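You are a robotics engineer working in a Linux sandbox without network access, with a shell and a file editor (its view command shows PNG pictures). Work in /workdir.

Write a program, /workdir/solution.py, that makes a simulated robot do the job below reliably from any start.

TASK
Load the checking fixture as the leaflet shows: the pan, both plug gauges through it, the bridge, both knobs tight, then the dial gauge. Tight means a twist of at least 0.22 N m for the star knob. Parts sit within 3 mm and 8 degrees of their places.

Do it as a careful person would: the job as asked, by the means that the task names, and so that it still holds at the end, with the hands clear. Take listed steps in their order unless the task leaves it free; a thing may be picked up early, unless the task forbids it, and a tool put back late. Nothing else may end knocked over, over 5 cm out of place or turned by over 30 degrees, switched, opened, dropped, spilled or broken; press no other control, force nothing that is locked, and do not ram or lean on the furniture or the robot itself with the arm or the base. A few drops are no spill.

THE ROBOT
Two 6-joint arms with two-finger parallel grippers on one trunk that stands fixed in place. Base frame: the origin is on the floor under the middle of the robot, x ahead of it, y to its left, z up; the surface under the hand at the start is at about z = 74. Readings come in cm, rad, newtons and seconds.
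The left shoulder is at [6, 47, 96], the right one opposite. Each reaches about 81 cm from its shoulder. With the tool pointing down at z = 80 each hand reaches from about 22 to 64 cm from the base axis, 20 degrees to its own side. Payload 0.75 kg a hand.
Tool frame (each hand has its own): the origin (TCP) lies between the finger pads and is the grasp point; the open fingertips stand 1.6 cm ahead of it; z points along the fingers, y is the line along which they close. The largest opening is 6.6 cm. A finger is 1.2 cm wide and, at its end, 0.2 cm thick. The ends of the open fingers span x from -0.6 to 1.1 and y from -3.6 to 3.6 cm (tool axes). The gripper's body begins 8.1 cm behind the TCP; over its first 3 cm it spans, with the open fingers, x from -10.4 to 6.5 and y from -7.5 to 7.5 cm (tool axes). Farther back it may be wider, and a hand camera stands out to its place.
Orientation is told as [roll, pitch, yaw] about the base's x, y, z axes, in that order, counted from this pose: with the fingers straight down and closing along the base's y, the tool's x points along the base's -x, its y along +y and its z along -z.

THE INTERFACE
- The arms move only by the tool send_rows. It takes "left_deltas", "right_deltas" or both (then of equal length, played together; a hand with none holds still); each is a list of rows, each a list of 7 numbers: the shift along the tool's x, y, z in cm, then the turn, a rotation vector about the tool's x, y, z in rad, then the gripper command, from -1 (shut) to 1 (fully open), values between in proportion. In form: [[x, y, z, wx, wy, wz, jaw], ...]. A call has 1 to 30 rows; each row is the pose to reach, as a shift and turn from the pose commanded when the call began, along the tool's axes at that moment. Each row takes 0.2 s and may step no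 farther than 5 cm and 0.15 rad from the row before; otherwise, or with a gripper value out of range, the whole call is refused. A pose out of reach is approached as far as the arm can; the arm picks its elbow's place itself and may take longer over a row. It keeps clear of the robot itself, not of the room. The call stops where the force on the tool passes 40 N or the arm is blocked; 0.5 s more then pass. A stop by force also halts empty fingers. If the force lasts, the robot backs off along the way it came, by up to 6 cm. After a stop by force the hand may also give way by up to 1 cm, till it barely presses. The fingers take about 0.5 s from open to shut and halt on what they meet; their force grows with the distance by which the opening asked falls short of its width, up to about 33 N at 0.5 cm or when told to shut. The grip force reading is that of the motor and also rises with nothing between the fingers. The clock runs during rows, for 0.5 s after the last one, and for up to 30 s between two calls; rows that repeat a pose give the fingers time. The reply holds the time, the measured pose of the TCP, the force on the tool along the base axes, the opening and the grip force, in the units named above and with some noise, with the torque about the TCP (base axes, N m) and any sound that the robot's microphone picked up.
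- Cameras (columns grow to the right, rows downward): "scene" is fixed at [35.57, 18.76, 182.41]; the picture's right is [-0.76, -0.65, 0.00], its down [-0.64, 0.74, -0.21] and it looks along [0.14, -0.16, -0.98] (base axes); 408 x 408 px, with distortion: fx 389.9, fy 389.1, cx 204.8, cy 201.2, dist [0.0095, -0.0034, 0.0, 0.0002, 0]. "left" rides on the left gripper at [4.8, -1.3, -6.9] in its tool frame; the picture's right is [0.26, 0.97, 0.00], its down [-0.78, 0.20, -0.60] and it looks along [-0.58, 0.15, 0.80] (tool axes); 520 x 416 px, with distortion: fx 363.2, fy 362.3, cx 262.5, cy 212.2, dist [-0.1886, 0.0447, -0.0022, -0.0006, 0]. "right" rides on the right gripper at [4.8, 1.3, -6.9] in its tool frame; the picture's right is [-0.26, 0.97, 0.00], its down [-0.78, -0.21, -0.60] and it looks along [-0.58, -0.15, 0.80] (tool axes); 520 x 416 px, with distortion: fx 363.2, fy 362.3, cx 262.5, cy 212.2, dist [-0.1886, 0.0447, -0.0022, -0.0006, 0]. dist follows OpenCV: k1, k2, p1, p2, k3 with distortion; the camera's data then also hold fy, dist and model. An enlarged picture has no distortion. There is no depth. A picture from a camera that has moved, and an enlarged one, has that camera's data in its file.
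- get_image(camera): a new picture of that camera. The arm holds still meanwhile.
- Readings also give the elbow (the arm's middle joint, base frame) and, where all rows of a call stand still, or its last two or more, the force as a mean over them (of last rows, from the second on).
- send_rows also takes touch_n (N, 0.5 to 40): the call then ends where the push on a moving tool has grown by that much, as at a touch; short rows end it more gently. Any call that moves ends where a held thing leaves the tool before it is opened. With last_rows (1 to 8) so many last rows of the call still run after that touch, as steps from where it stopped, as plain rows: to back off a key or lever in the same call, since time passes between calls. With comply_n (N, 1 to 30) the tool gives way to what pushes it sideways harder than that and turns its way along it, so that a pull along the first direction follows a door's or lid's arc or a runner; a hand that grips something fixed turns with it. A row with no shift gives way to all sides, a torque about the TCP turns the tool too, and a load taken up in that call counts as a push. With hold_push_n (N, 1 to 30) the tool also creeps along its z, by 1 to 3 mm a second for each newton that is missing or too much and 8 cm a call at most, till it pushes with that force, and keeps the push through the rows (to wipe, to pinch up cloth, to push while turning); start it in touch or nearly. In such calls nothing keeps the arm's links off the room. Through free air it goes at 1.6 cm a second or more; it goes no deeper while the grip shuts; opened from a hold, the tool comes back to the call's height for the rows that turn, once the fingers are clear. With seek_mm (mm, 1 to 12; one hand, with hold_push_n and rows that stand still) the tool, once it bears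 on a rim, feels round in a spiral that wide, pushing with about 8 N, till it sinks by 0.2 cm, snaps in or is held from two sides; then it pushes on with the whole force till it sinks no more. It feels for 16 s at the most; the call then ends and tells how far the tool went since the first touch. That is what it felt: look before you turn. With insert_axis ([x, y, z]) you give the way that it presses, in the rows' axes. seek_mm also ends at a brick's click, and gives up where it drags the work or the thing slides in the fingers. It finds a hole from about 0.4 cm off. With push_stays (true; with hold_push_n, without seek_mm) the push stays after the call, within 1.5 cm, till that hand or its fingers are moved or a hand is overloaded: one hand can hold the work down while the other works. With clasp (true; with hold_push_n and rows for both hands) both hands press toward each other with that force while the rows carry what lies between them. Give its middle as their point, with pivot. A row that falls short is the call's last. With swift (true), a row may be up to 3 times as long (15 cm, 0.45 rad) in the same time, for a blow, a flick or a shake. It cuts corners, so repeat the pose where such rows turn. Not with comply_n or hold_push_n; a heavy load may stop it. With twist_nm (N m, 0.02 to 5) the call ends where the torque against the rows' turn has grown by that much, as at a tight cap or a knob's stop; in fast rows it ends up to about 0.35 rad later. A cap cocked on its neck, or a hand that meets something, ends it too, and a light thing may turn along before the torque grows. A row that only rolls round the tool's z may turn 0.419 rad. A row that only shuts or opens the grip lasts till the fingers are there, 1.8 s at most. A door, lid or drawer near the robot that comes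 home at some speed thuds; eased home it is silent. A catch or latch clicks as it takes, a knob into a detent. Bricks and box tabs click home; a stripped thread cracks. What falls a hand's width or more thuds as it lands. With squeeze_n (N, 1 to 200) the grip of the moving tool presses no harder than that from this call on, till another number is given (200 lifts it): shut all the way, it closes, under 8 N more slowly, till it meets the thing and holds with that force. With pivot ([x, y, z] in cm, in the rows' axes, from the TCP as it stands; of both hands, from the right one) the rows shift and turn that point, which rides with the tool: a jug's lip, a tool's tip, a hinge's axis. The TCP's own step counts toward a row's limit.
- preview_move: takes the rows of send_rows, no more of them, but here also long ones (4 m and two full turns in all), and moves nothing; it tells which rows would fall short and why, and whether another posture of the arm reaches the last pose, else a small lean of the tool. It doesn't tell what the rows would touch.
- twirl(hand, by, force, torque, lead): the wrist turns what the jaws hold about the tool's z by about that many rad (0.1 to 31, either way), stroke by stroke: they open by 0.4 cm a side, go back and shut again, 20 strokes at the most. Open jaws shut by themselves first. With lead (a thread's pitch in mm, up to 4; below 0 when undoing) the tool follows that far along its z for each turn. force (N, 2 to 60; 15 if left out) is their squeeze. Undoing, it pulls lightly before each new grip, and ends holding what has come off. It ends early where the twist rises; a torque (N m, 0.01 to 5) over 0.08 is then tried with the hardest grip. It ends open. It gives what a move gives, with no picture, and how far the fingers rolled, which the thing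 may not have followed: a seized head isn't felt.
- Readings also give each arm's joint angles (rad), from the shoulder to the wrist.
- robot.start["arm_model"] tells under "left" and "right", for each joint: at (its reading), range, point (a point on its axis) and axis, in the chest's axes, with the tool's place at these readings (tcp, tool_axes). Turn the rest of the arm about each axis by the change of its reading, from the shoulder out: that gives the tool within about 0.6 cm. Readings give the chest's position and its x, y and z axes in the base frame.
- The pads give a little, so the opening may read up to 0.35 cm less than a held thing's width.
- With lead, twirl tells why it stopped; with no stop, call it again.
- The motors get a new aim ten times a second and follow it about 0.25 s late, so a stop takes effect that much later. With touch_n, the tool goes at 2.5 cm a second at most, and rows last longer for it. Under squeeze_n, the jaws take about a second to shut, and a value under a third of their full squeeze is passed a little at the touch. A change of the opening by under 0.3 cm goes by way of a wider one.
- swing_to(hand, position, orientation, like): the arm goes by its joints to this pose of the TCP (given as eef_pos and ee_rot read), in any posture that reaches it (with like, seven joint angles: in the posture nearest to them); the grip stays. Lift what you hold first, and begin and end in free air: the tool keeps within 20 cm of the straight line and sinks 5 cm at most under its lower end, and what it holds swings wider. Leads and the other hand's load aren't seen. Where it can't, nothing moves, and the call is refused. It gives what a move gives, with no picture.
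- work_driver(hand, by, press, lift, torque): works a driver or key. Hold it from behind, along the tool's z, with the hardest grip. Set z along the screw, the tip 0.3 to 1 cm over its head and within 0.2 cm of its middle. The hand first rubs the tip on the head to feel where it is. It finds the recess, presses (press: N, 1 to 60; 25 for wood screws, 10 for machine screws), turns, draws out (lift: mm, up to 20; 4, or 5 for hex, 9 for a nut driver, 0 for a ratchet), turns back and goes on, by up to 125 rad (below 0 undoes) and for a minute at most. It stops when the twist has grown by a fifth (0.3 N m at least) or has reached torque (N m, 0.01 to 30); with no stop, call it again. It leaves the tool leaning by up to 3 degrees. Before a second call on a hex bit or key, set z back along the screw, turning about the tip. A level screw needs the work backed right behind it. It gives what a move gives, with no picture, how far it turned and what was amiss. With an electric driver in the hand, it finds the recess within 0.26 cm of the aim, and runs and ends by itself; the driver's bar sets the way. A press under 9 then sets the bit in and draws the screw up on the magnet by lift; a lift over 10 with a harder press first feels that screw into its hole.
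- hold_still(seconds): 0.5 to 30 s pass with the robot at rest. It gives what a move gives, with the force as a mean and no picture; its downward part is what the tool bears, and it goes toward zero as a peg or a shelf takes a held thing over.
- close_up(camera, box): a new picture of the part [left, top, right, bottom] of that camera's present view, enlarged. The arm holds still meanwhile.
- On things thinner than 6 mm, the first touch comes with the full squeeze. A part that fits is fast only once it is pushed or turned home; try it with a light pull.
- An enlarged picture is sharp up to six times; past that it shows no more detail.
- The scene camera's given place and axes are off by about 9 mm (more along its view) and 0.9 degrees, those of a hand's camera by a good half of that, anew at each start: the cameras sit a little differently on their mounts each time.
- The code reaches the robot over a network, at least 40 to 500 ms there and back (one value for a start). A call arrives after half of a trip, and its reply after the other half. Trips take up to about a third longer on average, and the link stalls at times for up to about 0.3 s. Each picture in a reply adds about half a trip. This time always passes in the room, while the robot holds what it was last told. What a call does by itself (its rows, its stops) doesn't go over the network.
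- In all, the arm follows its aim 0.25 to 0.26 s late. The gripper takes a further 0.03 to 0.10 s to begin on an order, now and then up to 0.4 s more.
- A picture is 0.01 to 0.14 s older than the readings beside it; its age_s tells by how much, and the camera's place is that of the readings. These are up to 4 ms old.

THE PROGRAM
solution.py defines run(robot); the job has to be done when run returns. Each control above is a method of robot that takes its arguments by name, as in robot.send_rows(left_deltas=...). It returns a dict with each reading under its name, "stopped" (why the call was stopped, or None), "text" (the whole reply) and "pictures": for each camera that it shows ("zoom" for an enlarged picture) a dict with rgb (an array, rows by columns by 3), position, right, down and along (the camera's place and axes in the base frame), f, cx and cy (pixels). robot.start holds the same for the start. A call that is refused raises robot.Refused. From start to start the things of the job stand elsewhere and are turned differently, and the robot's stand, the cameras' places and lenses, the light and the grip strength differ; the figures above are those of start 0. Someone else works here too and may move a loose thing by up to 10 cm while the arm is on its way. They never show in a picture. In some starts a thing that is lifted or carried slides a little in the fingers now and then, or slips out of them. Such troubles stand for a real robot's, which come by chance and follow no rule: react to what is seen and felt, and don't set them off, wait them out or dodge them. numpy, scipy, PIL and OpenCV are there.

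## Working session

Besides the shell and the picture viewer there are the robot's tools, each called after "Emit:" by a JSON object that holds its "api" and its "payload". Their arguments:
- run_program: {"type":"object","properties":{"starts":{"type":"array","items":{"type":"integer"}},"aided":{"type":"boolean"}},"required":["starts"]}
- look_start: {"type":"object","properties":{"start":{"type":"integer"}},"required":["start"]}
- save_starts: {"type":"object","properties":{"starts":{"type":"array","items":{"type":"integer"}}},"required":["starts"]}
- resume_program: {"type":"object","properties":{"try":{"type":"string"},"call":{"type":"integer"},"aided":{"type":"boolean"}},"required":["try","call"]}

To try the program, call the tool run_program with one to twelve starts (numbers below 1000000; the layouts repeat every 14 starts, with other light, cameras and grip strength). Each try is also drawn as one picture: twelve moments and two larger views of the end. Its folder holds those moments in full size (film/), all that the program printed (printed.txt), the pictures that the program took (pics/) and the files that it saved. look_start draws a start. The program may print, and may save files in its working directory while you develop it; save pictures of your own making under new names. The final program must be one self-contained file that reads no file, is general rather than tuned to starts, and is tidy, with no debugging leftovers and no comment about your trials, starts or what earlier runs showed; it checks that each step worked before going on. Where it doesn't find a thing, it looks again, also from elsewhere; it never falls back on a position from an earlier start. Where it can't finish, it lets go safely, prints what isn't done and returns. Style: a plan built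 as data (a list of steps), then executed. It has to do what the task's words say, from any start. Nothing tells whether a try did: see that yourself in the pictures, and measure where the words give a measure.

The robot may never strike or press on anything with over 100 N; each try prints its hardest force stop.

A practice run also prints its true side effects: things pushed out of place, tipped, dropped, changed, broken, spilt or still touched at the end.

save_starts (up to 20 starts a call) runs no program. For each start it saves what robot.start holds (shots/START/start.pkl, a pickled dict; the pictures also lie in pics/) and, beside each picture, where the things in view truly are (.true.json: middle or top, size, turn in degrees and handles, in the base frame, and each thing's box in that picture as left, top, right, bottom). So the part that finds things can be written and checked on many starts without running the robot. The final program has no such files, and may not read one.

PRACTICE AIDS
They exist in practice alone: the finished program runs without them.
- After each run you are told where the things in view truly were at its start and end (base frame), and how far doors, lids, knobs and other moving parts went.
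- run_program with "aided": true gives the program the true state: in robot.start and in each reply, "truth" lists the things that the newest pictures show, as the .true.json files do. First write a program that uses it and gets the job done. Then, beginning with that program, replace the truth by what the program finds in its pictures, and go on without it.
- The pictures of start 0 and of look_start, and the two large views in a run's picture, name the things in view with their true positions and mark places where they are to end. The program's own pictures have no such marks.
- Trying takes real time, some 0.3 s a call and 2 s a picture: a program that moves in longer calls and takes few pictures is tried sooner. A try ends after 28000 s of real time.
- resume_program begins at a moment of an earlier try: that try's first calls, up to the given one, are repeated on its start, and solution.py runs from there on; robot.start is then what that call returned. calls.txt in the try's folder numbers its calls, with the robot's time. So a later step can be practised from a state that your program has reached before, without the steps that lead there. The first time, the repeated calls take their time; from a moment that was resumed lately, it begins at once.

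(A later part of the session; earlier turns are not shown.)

```bash
cd /workdir && cat src/e_find.py src/f_arm.py
```

```text
# ---------------------------------------------------------------- finding things
SEEN, SURE = 0.3, 0.52      # agreement that counts as a sighting, and as one past doubt


class Thing(Body):
    def __init__(self, kind, local=None):
        super().__init__(kind.shape, local)
        self.kind = kind


def sink(body, eye, supports):
    """Moves a body along the line of sight to where it lies on the table or on one of the supports."""
    way = unit(body.middle - eye)
    body.local = shifted(body.local, way * (TABLE - body.lowest) / way[2])
    for _ in range(40):
        if room_between([body], supports, 0.0) > -0.1:
            break
        body.local = shifted(body.local, way * 0.2 / way[2])


def refine(thing, views, scene, levels=(1, 2.2, 7), level_ground=False, doubt=1.0):
    """Fits a thing to views from coarse to fine and tells how well it then agrees with them.

    One view alone leaves its distance as it is. Less doubt holds it nearer to where it was thought to be."""
    cameras = {v.camera: v.camera.local for v in views if len(views) > 1}
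    for level in levels:
        middle = thing.middle
        if level_ground:
            handle, slack = Body(None, pose(p=middle)), (3, 3, 1e-3, 1e-4, 1e-4, 0.2)
        else:
            handle = Body(None, pose(frame(middle - views[0].eye, EX + 0.3 * EY), middle))
            slack = (1, 1, 1 if len(views) > 1 else 0.05, 0.3, 0.3, 0.3)
        thing.attach(handle)
        slack = np.multiply(slack, doubt)
        free = {handle: slack} | dict.fromkeys(cameras, (0.03, 0.03, 0.03, 0.001, 0.001, 0.001))
        fit([(v.at_grain(thing.kind.grain * level, middle), thing) for v in views], scene,
            free if level == levels[-1] else {handle: slack}, (5, 3))
        thing.attach(None)
    score = agreement(views, thing, scene)
    for camera, local in cameras.items():
        camera.local = local
    return score


def search(kind, views, scene, uv, anchor):
    """The likeliest pose of a thing whose anchor point shows near a pixel of the first view, and its score."""
    view, thing = views[0], Thing(kind)
    coarse = view.at_grain(kind.grain, view.on_level(uv, TABLE))
    supports = [b for b in scene if isinstance(b, Thing) and b.kind.flat and not kind.flat]
    tried = []
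    for attitude in kind.tries:
        thing.local = attitude
        arm = apply(attitude, anchor)
        spot = view.on_level(uv, TABLE + arm[2] - thing.lowest)
        thing.local = shifted(attitude, spot - arm)
        shift, score = slide(coarse, [thing], [], int(np.ceil(kind.leeway * coarse.scale(spot))), 120)
        tried.append((score, shifted(attitude, coarse.on_level(coarse.project(spot) + shift, spot[2]) - arm)))
    fitted = []
    for _, thing.local in sorted(tried, key=lambda t: -t[0])[:12]:
        sink(thing, view.eye, supports)
        score = refine(thing, views, scene, level_ground=kind.flat)
        if len(views) == 1:
            sink(thing, view.eye, supports)
            score = agreement(views, thing, scene)
        fitted.append((score, thing.local))
        if len(fitted) >= 4 and not 0.15 < max(score for score, _ in fitted) < SURE:
            break
    return max(fitted, key=lambda t: t[0])


def cue_map(view, cue):
    """How much each pixel looks like a cue: a paint, print on paper, or anything odd on a plain ground."""
    if cue in PAINT:
        return view.like[MAT[cue]]
    edges = np.hypot(cv2.Sobel(view.light, -1, 1, 0), cv2.Sobel(view.light, -1, 0, 1)) / 4
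    edges = np.clip(edges - 2 * np.median(edges), 0, 0.3) / 0.3
    width = int(5 * view.scale(view.on_level(view.size / 2, TABLE))) | 1
    ground = cv2.morphologyEx(cv2.GaussianBlur(view.light, (0, 0), 2), cv2.MORPH_CLOSE, np.ones((width, width)))
    if cue == "print":
        return edges * step_up(ground, np.median(view.light) + 0.2, 0.1) * (np.abs(view.chroma).max(2) < 0.25)
    return (edges + np.clip(ground - view.light - 0.15, 0, 0.6) / 0.6) / 2


def unexplained(view, scene, cue):
    """Where a view may show a loose thing: over the table, and not where known bodies account for the cue."""
    small, scene = view.at_grain(3.0, view.on_level(view.size / 2, TABLE)), scene + view.arms
    uv = small.pixels()
    rays = small.rays(uv)
    _, material, which = (x.reshape(uv.shape[:2]) for x in cast(scene, small.eye, rays.reshape(-1, 3)))
    ground = np.array([getattr(b, "kind", None) in (FIXTURE, RACK, PAN, BRIDGE) for b in scene] + [True])
    blocked = ~ground[which] | ndimage.maximum_filter(which >= len(scene) - len(view.arms), 9)
    if cue in PAINT:
        blocked |= material == MAT[cue]
    else:
        key = material + 20 * which
        blocked |= (DARKNESS[material] > 0) | (ndimage.maximum_filter(key, 2) != ndimage.minimum_filter(key, 2))
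    blocked = ndimage.maximum_filter(blocked, 3)
    x, y, _ = np.moveaxis(small.on_level(uv, TABLE), -1, 0)
    middle = next((b.pose[1, 3] for b in scene if getattr(b, "kind", None) is FIXTURE), 0.0)
    blocked |= (rays[..., 2] > -0.2) | (x < 23) | (x > (140 if cue == "print" else 85)) | (np.abs(y - middle) > BENCH_HALF - 4)
    return cv2.resize(np.float32(~blocked), tuple(int(n) for n in view.size))


def clues(view, scene, cue, size, most):
    """The pixels where a cue is strongest, best first."""
    radius = size * view.scale(view.on_level(view.size / 2, TABLE))
    by = max(1, int(radius / 3))
    strength = np.float32(cue_map(view, cue) * unexplained(view, scene, cue))
    strength = cv2.GaussianBlur(cv2.blur(strength, (by, by))[by // 2::by, by // 2::by], (0, 0), radius / by,
                                borderType=cv2.BORDER_CONSTANT)
    v, u = np.nonzero((strength == ndimage.maximum_filter(strength, 7)) & (strength > 0.03))
    order = np.argsort(-strength[v, u])[:most]
    return np.column_stack([u, v])[order] * by + by // 2


# ---------------------------------------------------------------- one arm
OPEN = 6.6


class Trouble(Exception):
    """Something didn't go as planned; the step has to be taken up afresh."""


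def fingers_of(tool, width):
    return [Body(FINGERS[s], pose(p=(0, s * width / 2, 0)), tool) for s in SIDES]


def weigh(told, noise):
    """Square root of an information matrix, once independent noise is added."""
    cover = np.linalg.inv(told + 1e-3 * np.eye(len(told))) + np.diag(np.square(noise))
    return np.linalg.inv(np.linalg.cholesky((cover + cover.T) / 2))


class Arm:
    """Knows where an arm truly is, and moves it in spite of its soft, sticky joints."""
    SAG = np.radians([0, 0.176, 0.085, 0, 0, 0])             # for each N m of weight
    DRAG = np.radians([0.15, 0.55, 0.55, 0.2, 0.3, 0.12])    # how far a moving joint trails its aim
    LOAD_DRAG = np.radians([0, 0.08, 0, 0, 0, 0])            # and how much farther for each N m
    WRIST = np.arange(6) >= 3
    LOW = np.array([-1.9, -1.3, 0.3, -2.4, 0.3, -2.85])
    HIGH = np.array([1.9, 1.205, 2.7, 2.4, 2.1, 2.85])
    DOUBT = np.array([3, 3, 0.1, 1e-3, 1e-3, 0.03, 0.007, 0.009, 0.009, 0.044, 0.044, 0.044, 0.7, 0.7, 0.7, 0.008, 0.008, 0.008])

    def __init__(self, robot, name):
        start = robot.start
        self.robot, self.name = robot, name
        self.chain = Chain(start["arm_model"][name], start["chest position"])
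        self.given_mount = inv(read_pose(start, name)) @ camera_pose(start["pictures"][name])
        self.errors, self.sightings = np.zeros(18), []
        self.base, self.offsets, self.mount = self.unpack(self.errors)
        self.bias = np.zeros((2, 6))
        self.opening, self.held, self.grip = OPEN, None, Body(None, pose(p=PAD))
        self.read(start)
        self.aim, self.aim_known = self.reading - self.lag(self.q, np.zeros(6)), False

    # where it is
    def unpack(self, errors):
        """The base's pose, the joints' offsets and the camera's mount that these errors stand for."""
        return (pose(rot(errors[3:6]), errors[:3]), errors[6:12], self.given_mount @ pose(rot(errors[15:]), errors[12:15]))

    def read(self, reply):
        q = np.array(reply[self.name + "_joint angles"])[Chain.JOINTS]
        tool, points, axes = self.chain.links(q)
        told = read_pose(reply, self.name)
        jac = np.vstack([np.cross(axes, tool[:3, 3] - points).T / 0.012, axes.T / 0.001, np.eye(6) / 0.0006])
        miss = np.concatenate([(told[:3, 3] - tool[:3, 3]) / 0.012, rotvec(told[:3, :3] @ tool[:3, :3].T) / 0.001, np.zeros(6)])
        self.reading = q + np.linalg.solve(jac.T @ jac, jac.T @ miss)
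        self.width, self.stop = reply[self.name + "_gripper_width"], reply.get("stopped") or ""
        self.twist = -told[:3, 2] @ reply[self.name + "_wrist_torque"]
        self.place()

    def place(self):
        self.q = self.reading + self.offsets
        self.tool = self.grip.parent = Body(None, self.tool_at(self.q))
        self.camera = Body(None, self.mount, self.tool)

    def calibrate(self):
        """Fits the arm's errors to where its camera was seen to be: in the room, or (no reading) on the hand."""
        def misfit(errors):
            base, offsets, mount = self.unpack(errors)
            return np.concatenate([errors / self.DOUBT] + [
                weight @ twist(inv(seen) @ (mount if q is None else base @ self.chain.forward(q + offsets) @ mount))
                for q, seen, weight in self.sightings])
        for turn in range(5):
            miss = misfit(self.errors)
            jac = np.column_stack([(misfit(self.errors + 1e-6 * e) - miss) / 1e-6 for e in np.eye(18)])
            odd = np.square(miss[18:].reshape(-1, 6)).sum(1) * (turn > 1)
            trust = np.concatenate([np.ones(18), np.repeat(1 / (1 + odd / 30), 6)])
            self.errors = self.errors - np.linalg.solve(jac.T @ (jac * trust[:, None]), jac.T @ (miss * trust))
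        self.base, self.offsets, self.mount = self.unpack(self.errors)
        self.place()

    @property
    def shoulder(self):
        return apply(self.base, self.chain.shoulder)

    def tool_at(self, q):
        return self.base @ self.chain.forward(q)

    def joints(self, t):
        return self.chain.inverse(inv(self.base) @ t)

    def strain(self, t):
        """How awkward tool poses are for the arm; inf where they are out of its reach."""
        t = inv(self.base) @ t
        q, far = self.chain.inverse(t) - self.offsets, np.linalg.norm(self.chain.stretch(t), axis=-1)
        cost = (0.5 * np.clip((far - 57) / 3, 0, 1) ** 2 + 0.3 * np.clip((32 - far) / 10, 0, 1) ** 2
                + 0.4 * np.clip((0.8 - q[..., 4]) / 0.5, 0, 1) ** 2 + 0.05 * q[..., 3] ** 2 + 0.015 * q[..., 5] ** 2)
        return np.where((far < 59.8) & (q > self.LOW).all(-1) & (q < self.HIGH).all(-1), cost, np.inf)

    def limbs(self, q):
        _, points, axes = self.chain.links(q)
        return [Body(FOREARM, self.base @ pose(frame(b - a, axes[1]), b)) for a, b in (points[1:3], points[2:4])]

    def bulk(self, tool):
        return [Body(PALM, parent=tool), Body(LENS, self.given_mount, tool)]

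    def bodies(self, q=None):
        """The arm's solids as it stands, or as it would stand with other joint angles."""
        tool = self.tool if q is None else Body(None, self.tool_at(q))
        return fingers_of(tool, self.width) + self.bulk(tool) + self.limbs(self.q if q is None else q)

    def solve(self, goal, point, q=None, lever=1.0):
        """Joint angles that take a point of the tool to its place at the goal pose, waist and elbow held still."""
        q, free, goal = np.array(self.q if q is None else q), [1, 3, 4, 5], inv(self.base) @ goal
        weight = np.array([1, 1, 1, 1, 1, lever])
        for _ in range(4):
            tool, points, axes = self.chain.links(q)
            at = apply(tool, point)
            jac = (np.hstack([np.cross(axes, at - points), axes]) * weight)[free].T
            miss = np.concatenate([apply(goal, point) - at, rotvec(goal[:3, :3] @ tool[:3, :3].T)]) * weight
            q[free] += np.linalg.solve(jac.T @ jac + 1e-4 * np.eye(4), jac.T @ miss)
        return q

    def raised(self, q, by):
        """Joint angles with the tool about so much higher, by the shoulder alone."""
        reach = np.hypot(*(self.chain.forward(q)[:2, 3] - self.chain.shoulder[:2]))
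        return q - np.eye(6)[1] * by / reach

    # how it moves
    def lag(self, q, way):
        """Where the joints come to rest beside their aims after moving this way (0: not moving)."""
        tool, points, axes = self.chain.links(q)
        weight = np.zeros(6)
        for kg, at, count in ((0.8, points[1:3].mean(0), 2), (0.9, points[2:4].mean(0), 3), (0.9, apply(tool, -12.5 * EZ), 6)):
            weight[:count] += (np.cross(at - points, -0.0981 * kg * EZ) * axes).sum(1)[:count]
        learnt = (self.bias[0] * (1 - way) + self.bias[1] * (1 + way)) / 2
        return self.SAG * weight - way * (self.DRAG + self.LOAD_DRAG * np.abs(weight)) + learnt

    def play(self, aims, **options):
        """Sends joint aims as rows. Tells whether they ran to their end."""
        rows, last = [], self.aim
        only_rolls = np.abs(np.array(aims) - last)[:, :5].max() < 1e-6
        for aim in aims:
            shift, turn = gap(self.chain.forward(last), self.chain.forward(aim))
            steps = abs(aim[5] - last[5]) / 0.41 if only_rolls else max(shift / 4.6, turn / 0.138)
            rows += list(np.linspace(last, aim, 2 + int(steps))[1:])
            last = aim
        for i in range(0, len(rows), 30):
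            origin = inv(self.chain.forward(self.aim))
            deltas = [[*map(float, twist(origin @ self.chain.forward(aim))), float(2 * self.opening / OPEN - 1)]
                      for aim in rows[i:i + 30]]
            reply = self.robot.send_rows(**{self.name + "_deltas": deltas}, **options)
            self.read(reply)
            if self.stop:
                self.aim, self.aim_known = self.reading, False
                return False
            self.aim = rows[i + len(deltas) - 1]
            self.aim_known &= "out of reach" not in reply["text"]
        return True

    def follow(self, path):
        """Leads the joints along a path, a row for each point, and learns from where they end."""
        way, last, aims = np.zeros(6), self.q, []
        for q in path:
            way, last = np.where(np.abs(q - last) > 1e-5, np.sign(q - last), way), q
            aims.append(q - self.offsets - self.lag(q, way))
        ended = self.play(aims + aims[-1:])
        if ended:
            miss = np.clip(self.q - last, -0.012, 0.012) * 0.8
            self.bias = np.clip(self.bias + miss * [way < 0, way > 0], -0.025, 0.025)
        return ended

    def glide(self, path, pace=1.0):
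        """Moves through free air along a path of joint angles, easing in and out."""
        path = np.vstack([self.q, path])
        poses = [self.chain.forward(q) for q in path]
        steps = np.array([gap(a, b) for a, b in zip(poses, poses[1:])]) / [4.0, 0.125]
        steps = np.maximum(steps.max(1), np.abs(np.diff(path, axis=0)).max(1) / 0.16) / pace
        along = np.concatenate([[0], np.cumsum(steps + 1e-9)])
        count = int(np.ceil(along[-1] + min(3, 2 * np.sqrt(along[-1]))))
        speed = np.minimum(1, np.minimum(np.arange(count) + 0.7, count - np.arange(count) - 0.6) / 3)
        marks = np.cumsum(speed) / speed.sum() * along[-1]
        if not self.follow(np.column_stack([np.interp(marks, along, joint) for joint in path.T])):
            raise Trouble(f"the {self.name} arm was stopped on its way")

    def rest(self):
        """Lets the joints stand where they are, with no pull left in them."""
        self.play([self.reading - self.lag(self.q, np.zeros(6))])

    def set_jaws(self, opening, **options):
        self.opening = float(np.clip(opening, 0, OPEN))
        self.play([self.aim] * 2, **options)

    def renew_aim(self):
        """After a stop the commanded pose is known only roughly: in free air, set it anew."""
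        aim = self.reading - self.lag(self.q, np.zeros(6))
        t = self.chain.forward(aim)
        turn = Rotation.from_matrix(t[:3, :3] @ np.diag([-1.0, 1, -1])).as_euler("xyz")
        try:
            reply = self.robot.swing_to(hand=self.name, position=t[:3, 3].tolist(), orientation=turn.tolist(),
                                        like=np.insert(aim, 2, 0).tolist())
        except self.robot.Refused:
            return
        self.read(reply)
        self.aim, self.aim_known = aim, not self.stop

    def miss(self, goal, point, lever):
        """How far from its place at the goal a point of the tool would land if the shoulder alone were lowered."""
        q = self.solve(goal, point, lever=lever)
        landing = self.tool_at(np.where(np.arange(6) == 1, q, self.q))
        askew = rotvec(self.tool_at(q)[:3, :3] @ landing[:3, :3].T)[2]
        return np.hypot(np.linalg.norm(apply(landing, point) - apply(goal, point)), askew * lever)

    def urge(self, q, moving):
        """One small step toward joint angles; only the moving joints are pulled past their friction."""
        way = np.clip((q - self.q) / 0.002, -1, 1) * moving
        return self.play([q - self.offsets - self.lag(q, way)] * 2)

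    def settle(self, goal, point, within=0.15):
        """Takes a point of the tool the last millimetres to its place at the goal; returns how far above that it ends."""
        tries = 0
        for turn in range(7):
            off = apply(self.tool.pose, point) - apply(goal, point)
            moving = self.WRIST * (np.hypot(*off[:2]) > within) * 0.6 + np.eye(6)[1] * ((off[2] > 0.22) + 0.6 * (off[2] < -0.4))
            if turn == 6 or not moving.any():
                return off[2]
            short = 0.4 - 0.2 * tries if off[2] > 0.22 else 0.5 if moving[1] else 1.0
            tries = (tries + 1) * (off[2] > 0.22)
            self.urge(self.solve(shifted(goal, EZ * off[2] * short), point), moving)

    def spin(self, axis, point, by, pace):
        """Joint aims that turn the tool about a line of its own, by pace rad a row."""
        tool = self.tool.pose
        angles = np.linspace(0, by, int(abs(by) / pace) + 2)
        path = self.joints(np.array([tool @ turned(np.eye(4), axis * a, point) for a in angles]))
        way = np.clip(np.diff(path, axis=0) / 0.002, -1, 1)
        return self.aim + path[1:] - path[0] + way * self.DRAG

    def trim(self, goal, point, within, lever=1.0):
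        """Sets the wrist so that lowering the shoulder alone takes a point of the tool to its place at the goal."""
        for _ in range(5):
            if self.miss(goal, point, lever) > within:
                self.urge(np.where(self.WRIST, self.solve(goal, point, lever=lever), self.q), 0.6 * self.WRIST)
```

```bash
cd /workdir && cat src/g_cell.py src/h_plan.py
```

```text
# ---------------------------------------------------------------- the cell: looking, finding, travelling
LOOSE = (BRIDGE, PAN, ROUND_PLUG, SQUARE_PLUG, KNOB, KNOB, DIAL)


def tint_of(picture):
    chroma = View(picture["rgb"], 1.0, (0, 0), None).chroma.reshape(-1, 2)
    return np.median(chroma[np.abs(chroma).max(1) < max(0.25, np.quantile(np.abs(chroma).max(1), 0.2))], 0)


class Cell:
    """What is known of the bench, with the means to learn more and to move the arms over it."""

    def __init__(self, robot):
        self.robot = robot
        self.lenses = {name: {k: v for k, v in p.items() if k != "rgb"} | {"size": np.array(p["rgb"].shape[1::-1]), "tint": tint_of(p)}
                       for name, p in robot.start["pictures"].items()}
        self.overhead = Body(None, camera_pose(self.lenses["scene"]))
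        self.arms = [Arm(robot, name) for name in HANDS]
        self.things, self.fixture = [], None

    def other(self, arm):
        return self.arms[arm is self.arms[0]]

    def besides(self, *things):
        return [t for t in self.things if t not in things]

    def obstacles(self, *exempt):
        return self.besides(*exempt) + [Body(BENCH), Body(STAND, self.arms[0].base)]

    # pictures
    def look(self, arm, point=None, span=None):
        """A view from an arm's camera (None: from overhead), enlarged to span cm about a point if one is given."""
        name, camera = (arm.name, arm.camera) if arm else ("scene", Body(parent=self.overhead))
        lens = self.lenses[name]
        corner, size = np.zeros(2), lens["size"]
        if point is not None:
            p = apply(inv(camera.pose), point)
            depth = max(p[2], 1.0)
            spread = min(p[:2] @ p[:2] / depth ** 2, 1.5)
            uv = p[:2] / depth * (1 + lens["dist"][0] * spread + lens["dist"][1] * spread ** 2) * lens["f"] + [lens["cx"], lens["cy"]]
            size = np.round(size * np.clip(span * lens["f"] / depth / size[1], 1 / 6, 1))
            corner = np.clip(np.round(uv - size / 2), 0, lens["size"] - size)
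        picture = self.robot.close_up(camera=name, box=[int(n) for n in (*corner, *(corner + size))])["pictures"]["zoom"]
        arms = [b for a in self.arms for b in (a.bodies()[:2] if a is arm else a.bodies())]
        return View(picture["rgb"], picture["f"], (picture["cx"] - 0.5, picture["cy"] - 0.5), camera, lens["tint"], arms)

    def viewpoints(self, arm, target, distances, slopes):
        """Postures that show the arm's camera a target above the fingers: joint angles, eyes and costs, roll last."""
        far, slope, turn, roll = np.meshgrid(distances, np.radians(slopes), np.arange(18) * np.pi / 9, np.arange(12) * np.pi / 6, indexing="ij")
        angles = np.stack([turn, np.pi / 2 + slope, roll], -1).reshape(-1, 3)
        cameras = np.tile(np.eye(4), (len(angles), 1, 1))
        cameras[:, :3, :3] = Rotation.from_euler("ZYZ", angles).as_matrix()
        cameras[:, :3, 3] = target - cameras[:, :3, 2] * far.reshape(-1, 1)
        tools = cameras @ pose(rot(-0.25 * EX)) @ inv(arm.mount)
        return arm.joints(tools).reshape(-1, 12, 6), cameras[::12, :3, 3], arm.strain(tools).reshape(-1, 12)

    def go_and_see(self, arm, body, distances, slopes, unlike=(), toward=None, room=2.5):
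        """Takes an arm's camera to where it sees a body well, from another side than the eyes in unlike do."""
        target = body.middle
        postures, eyes, cost = self.viewpoints(arm, target, distances, slopes)
        cost += 0.12 * np.abs(postures - arm.q).max(-1) + 0.12 * np.abs(postures - (arm.q if toward is None else toward)).max(-1)
        postures, cost = postures[np.arange(len(cost)), cost.argmin(1)], cost.min(1)
        for eye in unlike:
            cost += 2.0 * (unit(eyes - target) @ unit(eye - target)) ** 4
        points = apply(body.pose, body.shape.points[::1 + len(body.shape.points) // 60])
        screens = self.besides(body) + self.other(arm).bodies()
        best, least = None, np.inf
        for i in np.argsort(cost):
            if cost[i] >= least:
                break
            if self.room(arm, postures[i], self.obstacles()) < 2.5 or self.room(arm, postures[i], self.reach_of(self.other(arm)), room) < room:
                continue
            hidden = cast(screens, eyes[i], unit(points - eyes[i]))[0] < np.linalg.norm(points - eyes[i], axis=1) - 0.3
            if cost[i] + 2.5 * hidden.mean() < least:
                best, least = postures[i], cost[i] + 2.5 * hidden.mean()
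        if best is not None and np.abs(best - arm.q).max() > 0.06:
            self.travel(arm, best, give_way=self.other(arm).held is body)
            arm.rest()
        return best is not None

    # travelling
    def reach_of(self, arm):
        return arm.bodies() + ([arm.held] if arm.held else [])

    def room(self, arm, q, obstacles, most=3.0):
        """How near an arm in a posture, and what it holds, come to obstacles."""
        movers = arm.bodies(q)
        if arm.held:
            movers.append(Body(arm.held.shape, arm.tool_at(q) @ inv(arm.tool.pose) @ arm.held.pose))
        return room_between(movers, [b for b in obstacles if b is not arm.held], most)

    def way(self, arm, goal, obstacles):
        """A path of joint angles to a goal that clears the obstacles and rises no higher than need be."""
        count = int(np.abs((goal - arm.q) * [60, 60, 40, 20, 20, 12]).sum() / 4) + 2
        line = np.linspace(arm.q, goal, count)
        heights = np.array([arm.tool_at(q)[2, 3] for q in line]) - TABLE
        order = np.argsort(np.arange(count) * 0.618 % 1)
        for margin in (2.2, 1.2, 0.3):
            for floor in (0, 6, 9, 12, 15, 19, 24, 30, 38):
                path = [arm.raised(q, max(0.0, floor - h)) for q, h in zip(line, heights)]
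                if all(self.room(arm, path[i], obstacles, margin) >= margin for i in order):
                    return [*path, goal]
        raise Trouble(f"the {arm.name} arm finds no free way")

    def travel(self, arm, goal, give_way=False):
        """Takes an arm to a posture; the other arm makes way unless this one is to."""
        other = self.other(arm)
        if not arm.aim_known:
            if self.room(arm, arm.q, self.obstacles(), 6.0) < 6.0:
                arm.glide([arm.raised(arm.q, 6.0)])
            arm.renew_aim()
        path = self.way(arm, goal, self.obstacles() + (self.reach_of(other) if give_way else []))
        if not give_way and any(self.room(arm, q, self.reach_of(other), 3.5) < 3.5 for q in path):
            self.park(other)
        arm.glide(path, 0.7 if arm.held else 1.0)

    def park(self, arm):
        """Takes an arm out to its own side, off the bench's working area."""
        side = np.sign(arm.shoulder[1])
        q = arm.chain.inverse(pose(rot(EZ * side * 1.1) @ np.diag([-1.0, 1, -1]), (16.5, 67 * side, TABLE + 28)))
        if np.abs(q - arm.q).max() > 0.1:
            self.travel(arm, q, give_way=True)

    # finding
    def find(self, kind, overview, arm=None):
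        """Follows up the clues to a kind of thing in an overview; takes note of the best sighting, if there is one."""
        best, place = SEEN, None
        for cue, anchor, size in kind.cues:
            span = 2 * (kind.shape.radius + np.linalg.norm(kind.shape.centre - anchor) + kind.leeway)
            for uv in clues(overview, self.things, cue, size, 8 if cue == "odd" and size < 3 else 3):
                if best < SURE:
                    spot = overview.on_level(uv, TABLE + anchor[2])
                    view = self.look(arm, spot, span)
                    score, t = search(kind, [view], self.things, view.project(spot), anchor)
                    if score > best and room_between([Thing(kind, t)], [b for b in self.things if not b.kind.flat], 0.0) > -0.5:
                        best, place = score, t
        if place is not None:
            self.things.append(Thing(kind, place))
        return place is not None

    def missing(self):
        kinds = list(LOOSE)
        for thing in self.things:
            if thing.kind in kinds:
                kinds.remove(thing.kind)
        return kinds

    def overviews(self):
        """Views of the bench, each a greater effort than the one before, with the arm that took it (None: overhead)."""
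        yield self.look(None), None
        for arm in self.arms:
            self.park(arm)
        yield self.look(None), None
        middle = self.fixture.pose[1, 3]
        spots = [np.array([x, middle + y, TABLE]) for y in (0, -24, 24, -48, 48) for x in (38, 60)]
        for spot in spots:
            yield self.look(None, spot, 36.0), None
        for spot in spots:
            arm = min(self.arms, key=lambda a: np.linalg.norm(a.shoulder - spot))
            if self.go_and_see(arm, Body(KNOB.shape, pose(p=spot)), (28, 34), (45, 60, 75)):
                yield self.look(arm), arm

    def survey(self, needed=LOOSE):
        """Looks for the parts that aren't accounted for, until the needed kinds are."""
        for overview, arm in self.overviews():
            for kind in self.missing():
                self.find(kind, overview, arm)
            if not any(kind in needed for kind in self.missing()):
                return
        raise Trouble("can't find the " + " and the ".join(kind.name for kind in self.missing()))

    def find_fixture(self):
        """Finds the fixture and what stands by it. All places are counted from the fixture as it is found here."""
        for arm in sorted(self.arms, key=lambda a: -abs(a.tool.pose[1, 3])):
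            self.park(arm)
        self.things = []
        if not self.find(FIXTURE, self.look(None)):
            raise Trouble("can't find the fixture")
        self.fixture = self.things[0]
        view = self.look(None, self.fixture.middle, 38.0)
        fit([(view, self.fixture)], self.things, {self.overhead: (1, 1, 2, 0.016, 0.016, 0.016)}, (8, 5, 3, 3))
        overview = self.look(None)
        for kind in (LEAFLET, RACK) + LOOSE:
            self.find(kind, overview)

    # calibrating
    def sight(self, arm, rough):
        """Learns an arm's errors from a look at the fixture and at its own fingers. Tells whether the look was good."""
        view, fixture = self.look(arm), self.fixture
        handle = Body(None, arm.camera.pose)
        arm.tool.attach(handle)
        start, tried, coarse = handle.local, [], view.shrunk(6)
        for roll in (-0.07, 0.0, 0.07) if rough else ():
            handle.local = start @ pose(rot(EZ * roll))
            (u, v), score = slide(coarse, [fixture], self.things, 20)
            tried.append((score, handle.local @ pose(rot(np.array([v, -u, 0]) / coarse.f * 0.9))))
        handle.local = max(tried, key=lambda t: t[0], default=(0, start))[1]
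        for by, reaches in ((6, (5, 3)), (3, (6, 4)), (1, (6, 4, 3)))[0 if rough else 1:]:
            told = fit([(view.shrunk(by), fixture)], self.things, {handle: (3, 3, 3, 0.1, 0.1, 0.1)}, reaches)
        good = agreement([view], fixture, self.things) > SEEN
        if good:
            arm.sightings.append((arm.reading, handle.local, weigh(told, [0.02] * 3 + [0.001] * 3)))
        if good and not rough:
            fingers = [b for b in view.arms if b.parent is arm.tool]
            for by in (3, 1):
                told = fit([(view.shrunk(by), f) for f in fingers], self.things, {arm.camera: (0.5, 0.5, 0.5, 0.01, 0.01, 0.01)}, (6, 4))
            if min(agreement([view], f, self.things) for f in fingers) > SEEN:
                arm.sightings.append((None, arm.camera.local, weigh(told, [0.03] * 3 + [0.003] * 3)))
        arm.calibrate()
        return good

    def calibrate(self, hand):
        """Shows a hand's camera the fixture from postures as unlike as may be."""
        arm = self.arms[HANDS.index(hand)]
        postures, _, cost = self.viewpoints(arm, self.fixture.middle, (24, 30), (40, 55, 72))
        postures, taken, good = postures[cost < 0.6], [], 0
        scale = np.array([2, 1, 1, 1, 1.5, 0.6])
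        while good < 7:
            if len(taken) >= 14 or not len(postures):
                raise Trouble(f"the {arm.name} hand's camera doesn't make out the fixture")
            if taken:
                merit = np.min([np.linalg.norm((postures - q) * scale, axis=1) for q in taken], 0)
                merit -= 0.15 * np.abs(postures - arm.q).max(1)
            else:
                merit = -np.abs(postures[:, [3, 5]]).sum(1)
            q = postures[merit.argmax()]
            postures = np.delete(postures, merit.argmax(), 0)
            if self.room(arm, q, self.obstacles(), 7.0) >= (7.0 if good < 2 else 4.0):
                self.travel(arm, q)
                arm.rest()
                taken.append(q)
                good += self.sight(arm, rough=good < 3)


# ---------------------------------------------------------------- choosing grips and set-downs
def grip_at(at, closing, lean, depth=0.0):
    """The tool's pose in a part's frame: pads at a point, closing along a level line, leaned about that line."""
    r = rot(unit(closing) * np.radians(lean)) @ frame(-EZ, unit(closing))
    return pose(r, at - r @ (PAD - depth * EZ))


def plug_grips(closing, width, cost):
    return [(grip_at(z * EZ, closing, lean), width, cost + extra + 0.3 * (lean / 60) ** 2)
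            for lean in range(-140, 141, 10) for z, extra in ((3.0, 0.0), (3.7, 0.25))]


def pan_grips():
    holds = [((4.9 * i, y, 1.5), EX, abs(y) * 0.15) for i in SIDES for y in (-2, 0, 2)] + [((0, 7.4 * i, 1.5), EY, 0.7) for i in SIDES]
    return [(grip_at(at, closing * j, lean), 0.2, cost + 0.3 * (lean / 40) ** 2)
            for at, closing, cost in holds for j in SIDES for lean in range(-48, 49, 8)]


def bridge_grips(places, slants):
    def grip(y, lean, slant):
        at = np.array([0, y, 0.28 + 0.58 * np.cos(lean) + 0.5 * abs(np.sin(lean)) + 1.7 * abs(slant)])
        return turned(grip_at(at, EX, np.degrees(lean)), EY * slant, at)
    return [(grip(y, lean, slant), 2.6, (y / max(places)) ** 2 + 0.4 * lean ** 2 + 30 * slant ** 2)
            for y in places for lean in np.radians(range(-54, 55, 6)) for slant in slants]


class Handling:
    """How a kind of part may be handled.

    alike are the turns that leave it the same; grips are (tool pose, width, cost); rests are (attitude, cost) for
    setting it down between grips. entry is how far above its seat it meets its guides, and lever how much a turn
    about the vertical moves what they guide. drags are grips that will only do for sliding it over the bench."""

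    def __init__(self, alike, grips, rests, entry, lever, drags=()):
        self.alike, self.rests, self.entry, self.lever, self.drags = alike, rests, entry, lever, drags
        self.grips, self.widths, self.costs = (np.array(column) for column in zip(*grips))


def rests(tilt, turns, cost):
    return [(turn @ tilted(tilt), cost) for turn in turns]


HANDLING = {
    PAN: Handling(spins(1), pan_grips(), rests(0, spins(12), 0.0), 1.6, 7.0),
    BRIDGE: Handling(spins(2), bridge_grips(range(-2, 3), [0.0]), rests(0, spins(8, np.pi), 0.0), 2.6, 10.6,
                     bridge_grips(range(-10, 11, 2), np.linspace(-0.2, 0.2, 5))),
    ROUND_PLUG: Handling(spins(36), plug_grips(EY, 1.78, 0.0), rests(0, spins(1), 0.3) + rests(90, spins(12), 0.5), 1.2, 0.3),
    SQUARE_PLUG: Handling(spins(4), plug_grips(EY, 1.65, 0.0) + plug_grips(EX + EY, 2.3, 0.6),
                          rests(0, spins(4, np.pi / 2), 0.3) + rests(90, spins(12), 0.2), 1.2, 2.0),
    KNOB: Handling(spins(36), [(grip_at(1.45 * EZ, EY, lean), 3.3, 0.5 * min(lean / 50, 1, key=abs) ** 2) for lean in range(-160, 161, 10)],
                   rests(0, spins(1), 0.0) + rests(85, spins(12), 0.5) + rests(97, spins(12), 2.0), 0.7, 0.3),
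    DIAL: Handling(spins(36), [(grip_at(5.15 * EZ, EY, lean), 4.2, 0.3 * min(lean / 60, 1, key=abs) ** 2) for lean in range(-140, 141, 10)],
                   rests(68, spins(12), 0.3) + rests(85, spins(12), 0.5), 3.78, 0.3),
}
HAND_CORNERS = np.vstack([PALM.points[ConvexHull(PALM.points).vertices], (6.3, 0, -7.8)])


class Route:
    """Finds the easiest way to get a part to its seat: in one grip, or by way of set-downs on the bench.

    The places are the seat, the set-downs, where the part lies, and poses a little off that for grips in tight spots.
    A choice is a place, an arm, one of the part's like turns and a grip; its clearance is checked only once the
    easiest way makes use of it. With aside, the way has to begin with a set-down."""
    HOP = 1.2
    SLOPPY = np.random.default_rng(0).uniform((-0.25, -0.25, 0.1, -0.12, -0.12, -0.3), (0.25, 0.25, 0.4, 0.12, 0.12, 0.3), (64, 6))

    def __init__(self, cell, part, seat, aside=False):
        self.cell, self.part, self.handling, self.aside = cell, part, HANDLING[part.kind], aside
        self.obstacles = cell.obstacles(part)
        self.grips, self.widths, self.grip_costs = self.handling.grips, self.handling.widths, self.handling.costs
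        self.holder = next((a for a, arm in enumerate(cell.arms) if arm.held is part), None)
        if self.holder is not None:
            arm = cell.arms[self.holder]
            self.grips = np.concatenate([self.grips, [inv(part.pose) @ arm.tool.pose]])
            self.widths, self.grip_costs = np.append(self.widths, arm.width + 0.2), np.append(self.grip_costs, 0.0)
        stations = self.stations()
        sources = [part.pose]
        if self.holder is None and not part.kind.flat:
            sources += [shifted(turned(part.pose, off[3:], part.middle), off[:3]) for off in self.SLOPPY]
        self.places = [seat] + [t for t, _ in stations] + sources
        self.source = 1 + len(stations)
        self.place_costs = np.array([0.0] + [cost + self.HOP for _, cost in stations] + [np.inf] * len(sources))
        self.costs = np.array([[self.estimate(t, arm) for arm in cell.arms] for t in self.places])
        self.costs[self.source + 1:] += 1.0
        self.least = self.costs.min(2)
        self.openings = {}

    def stations(self):
        """Poses for setting the part down on free patches of the bench, with their costs."""
        shape, middle = self.part.shape, self.cell.fixture.pose[1, 3]
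        spots = np.stack(np.meshgrid(np.arange(27.0, 62, 2), middle + np.arange(-50.0, 51, 2), [TABLE + 0.5]), -1).reshape(-1, 3)
        free = np.min([b.shape.distance(apply(inv(b.pose), spots)) for b in self.obstacles if b.shape is not BENCH], 0)
        crowded = np.clip(10 + shape.half.min() - free, 0, None) / 8
        far = np.array([np.linalg.norm((spots - arm.shoulder)[:, :2], axis=1) for arm in self.cell.arms])
        chosen = []
        for off in (far.max(0) - 54, far.max(0) - 54, np.abs(far[0] - 50), np.abs(far[1] - 50)):
            for spot in chosen:
                off = off + 100 * (np.linalg.norm(spots - spot, axis=1) < 5)
            chosen.append(spots[np.argmin(crowded + np.clip(off, 0, None) / 10)])
        found, makeshifts = [], [(turn @ pose(self.part.pose[:3, :3]), 6.0) for turn in spins(8) if self.holder is not None]
        for spot in chosen:
            for attitude, cost in self.handling.rests + makeshifts:
                body = Body(shape, attitude)
                body.local = shifted(attitude, [*(spot - body.middle)[:2], TABLE - body.lowest])
                if room_between([body], [b for b in self.obstacles if b.shape is not BENCH], 2.0) >= 2.0:
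                    found.append((body.local, cost))
        return found

    def estimate(self, place, arm):
        """Costs of all turns and grips at a place, from the arm's reach and the table alone."""
        tools = place @ self.handling.alike[:, None] @ self.grips
        slant = np.abs(tools[..., 2, 1])
        lowest = (tools[..., 2, :3] @ HAND_CORNERS.T).min(-1) + tools[..., 2, 3]
        fair = (slant < 0.62) & (tools[..., 2, 2] < -0.15) & (lowest > TABLE + 0.7)
        cost = np.full(slant.shape, np.inf)
        above = pose(p=EZ * (self.handling.entry if place is self.places[0] else 0.5))
        cost[fair] = (arm.strain(tools[fair]) + arm.strain(above @ tools[fair])) / 2
        if place is self.places[0]:
            cost += 2.5 * (1 + tools[..., 2, 2]) ** 2
        return cost + self.grip_costs + 6 * slant ** 2 + 0.15 * np.clip(TABLE + 2.5 - lowest, 0, None)

    def tool(self, choice):
        place, _, turn, grip = choice
        return self.places[place] @ self.handling.alike[turn] @ self.grips[grip]

    def hold(self, choice):
        """The tool's pose in the part's frame once the jaws have shut."""
        return self.handling.alike[choice[2]] @ self.grips[choice[3]]

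    def check(self, choice):
        """Adds a choice's want of clearance to its cost, and notes how far the jaws may open there."""
        place, a, _, grip = choice
        arm, tool = self.cell.arms[a], Body(None, self.tool(choice))
        others = [b for b in self.obstacles if b.shape is not BENCH]
        itself = [Body(self.part.shape, shifted(self.places[min(place, self.source)], -EZ * h)) for h in (0.0, 1.0, 2.0)]
        bulk = room_between(arm.bulk(tool) + arm.limbs(arm.joints(tool.local)), self.obstacles + itself[:1], 2.0)
        best, opening = -np.inf, OPEN
        for spare in (0.9, 0.6, 0.35) if bulk > 0.5 else ():
            fingers = fingers_of(tool, self.widths[grip] + 2 * spare)
            room = min(room_between(fingers, others, 0.8), room_between(fingers, itself, 0.8), 8 * (min(f.lowest for f in fingers) - TABLE - 0.08))
            if room > best:
                best, opening = room, self.widths[grip] + 2 * spare
            if room > spare - 0.3 or room < -0.6:
                break
        self.openings[choice] = opening
        self.costs[choice] += 0.3 * (2.0 - bulk) + 4.0 * (0.8 - best) ** 2 if best > 0.05 else np.inf
        self.least[place, a, grip] = self.costs[place, a, :, grip].min()

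    def easiest(self):
        """The cost and the choices (pick, put, pick, put ...) of the way that is easiest as far as is known."""
        def choice(place, a, grip):
            return int(place), int(a), int(self.costs[place, a, :, grip].argmin()), int(grip)
        count = len(self.handling.grips)
        onward = np.where(np.arange(len(self.places)) == 0, 0.0, np.inf)
        for _ in range(3):
            held = (self.least + onward[:, None, None]).min(0)
            onward[1:] = ((self.least + held)[..., :count].min((1, 2)) + self.place_costs)[1:]
        onward[0] = np.inf if self.aside else 0.0
        held = (self.least + onward[:, None, None]).min(0)
        place, choices = self.source + (self.least[self.source:] + held)[..., :count].min((1, 2)).argmin(), []
        total = (self.least[place] + held)[:, :count].min() if self.holder is None else held[self.holder, count]
        while place and np.isfinite(total):
            if choices or self.holder is None:
                held = (self.least + onward[:, None, None]).min(0)
                a, grip = np.unravel_index((self.least[place] + held)[:, :count].argmin(), (2, count))
                choices.append(choice(place, a, grip))
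            else:
                a, grip = self.holder, count
            place = (self.least[:, a, grip] + onward).argmin()
            choices.append(choice(place, a, grip))
            onward[0] = 0.0
        return total, choices

    def first(self):
        """The first choice of the easiest way with room enough all along; None if there is no way."""
        while True:
            self.total, choices = self.easiest()
            unchecked = [c for c in choices if c not in self.openings]
            if not unchecked:
                return choices[0] if choices else None
            self.check(unchecked[0])
```

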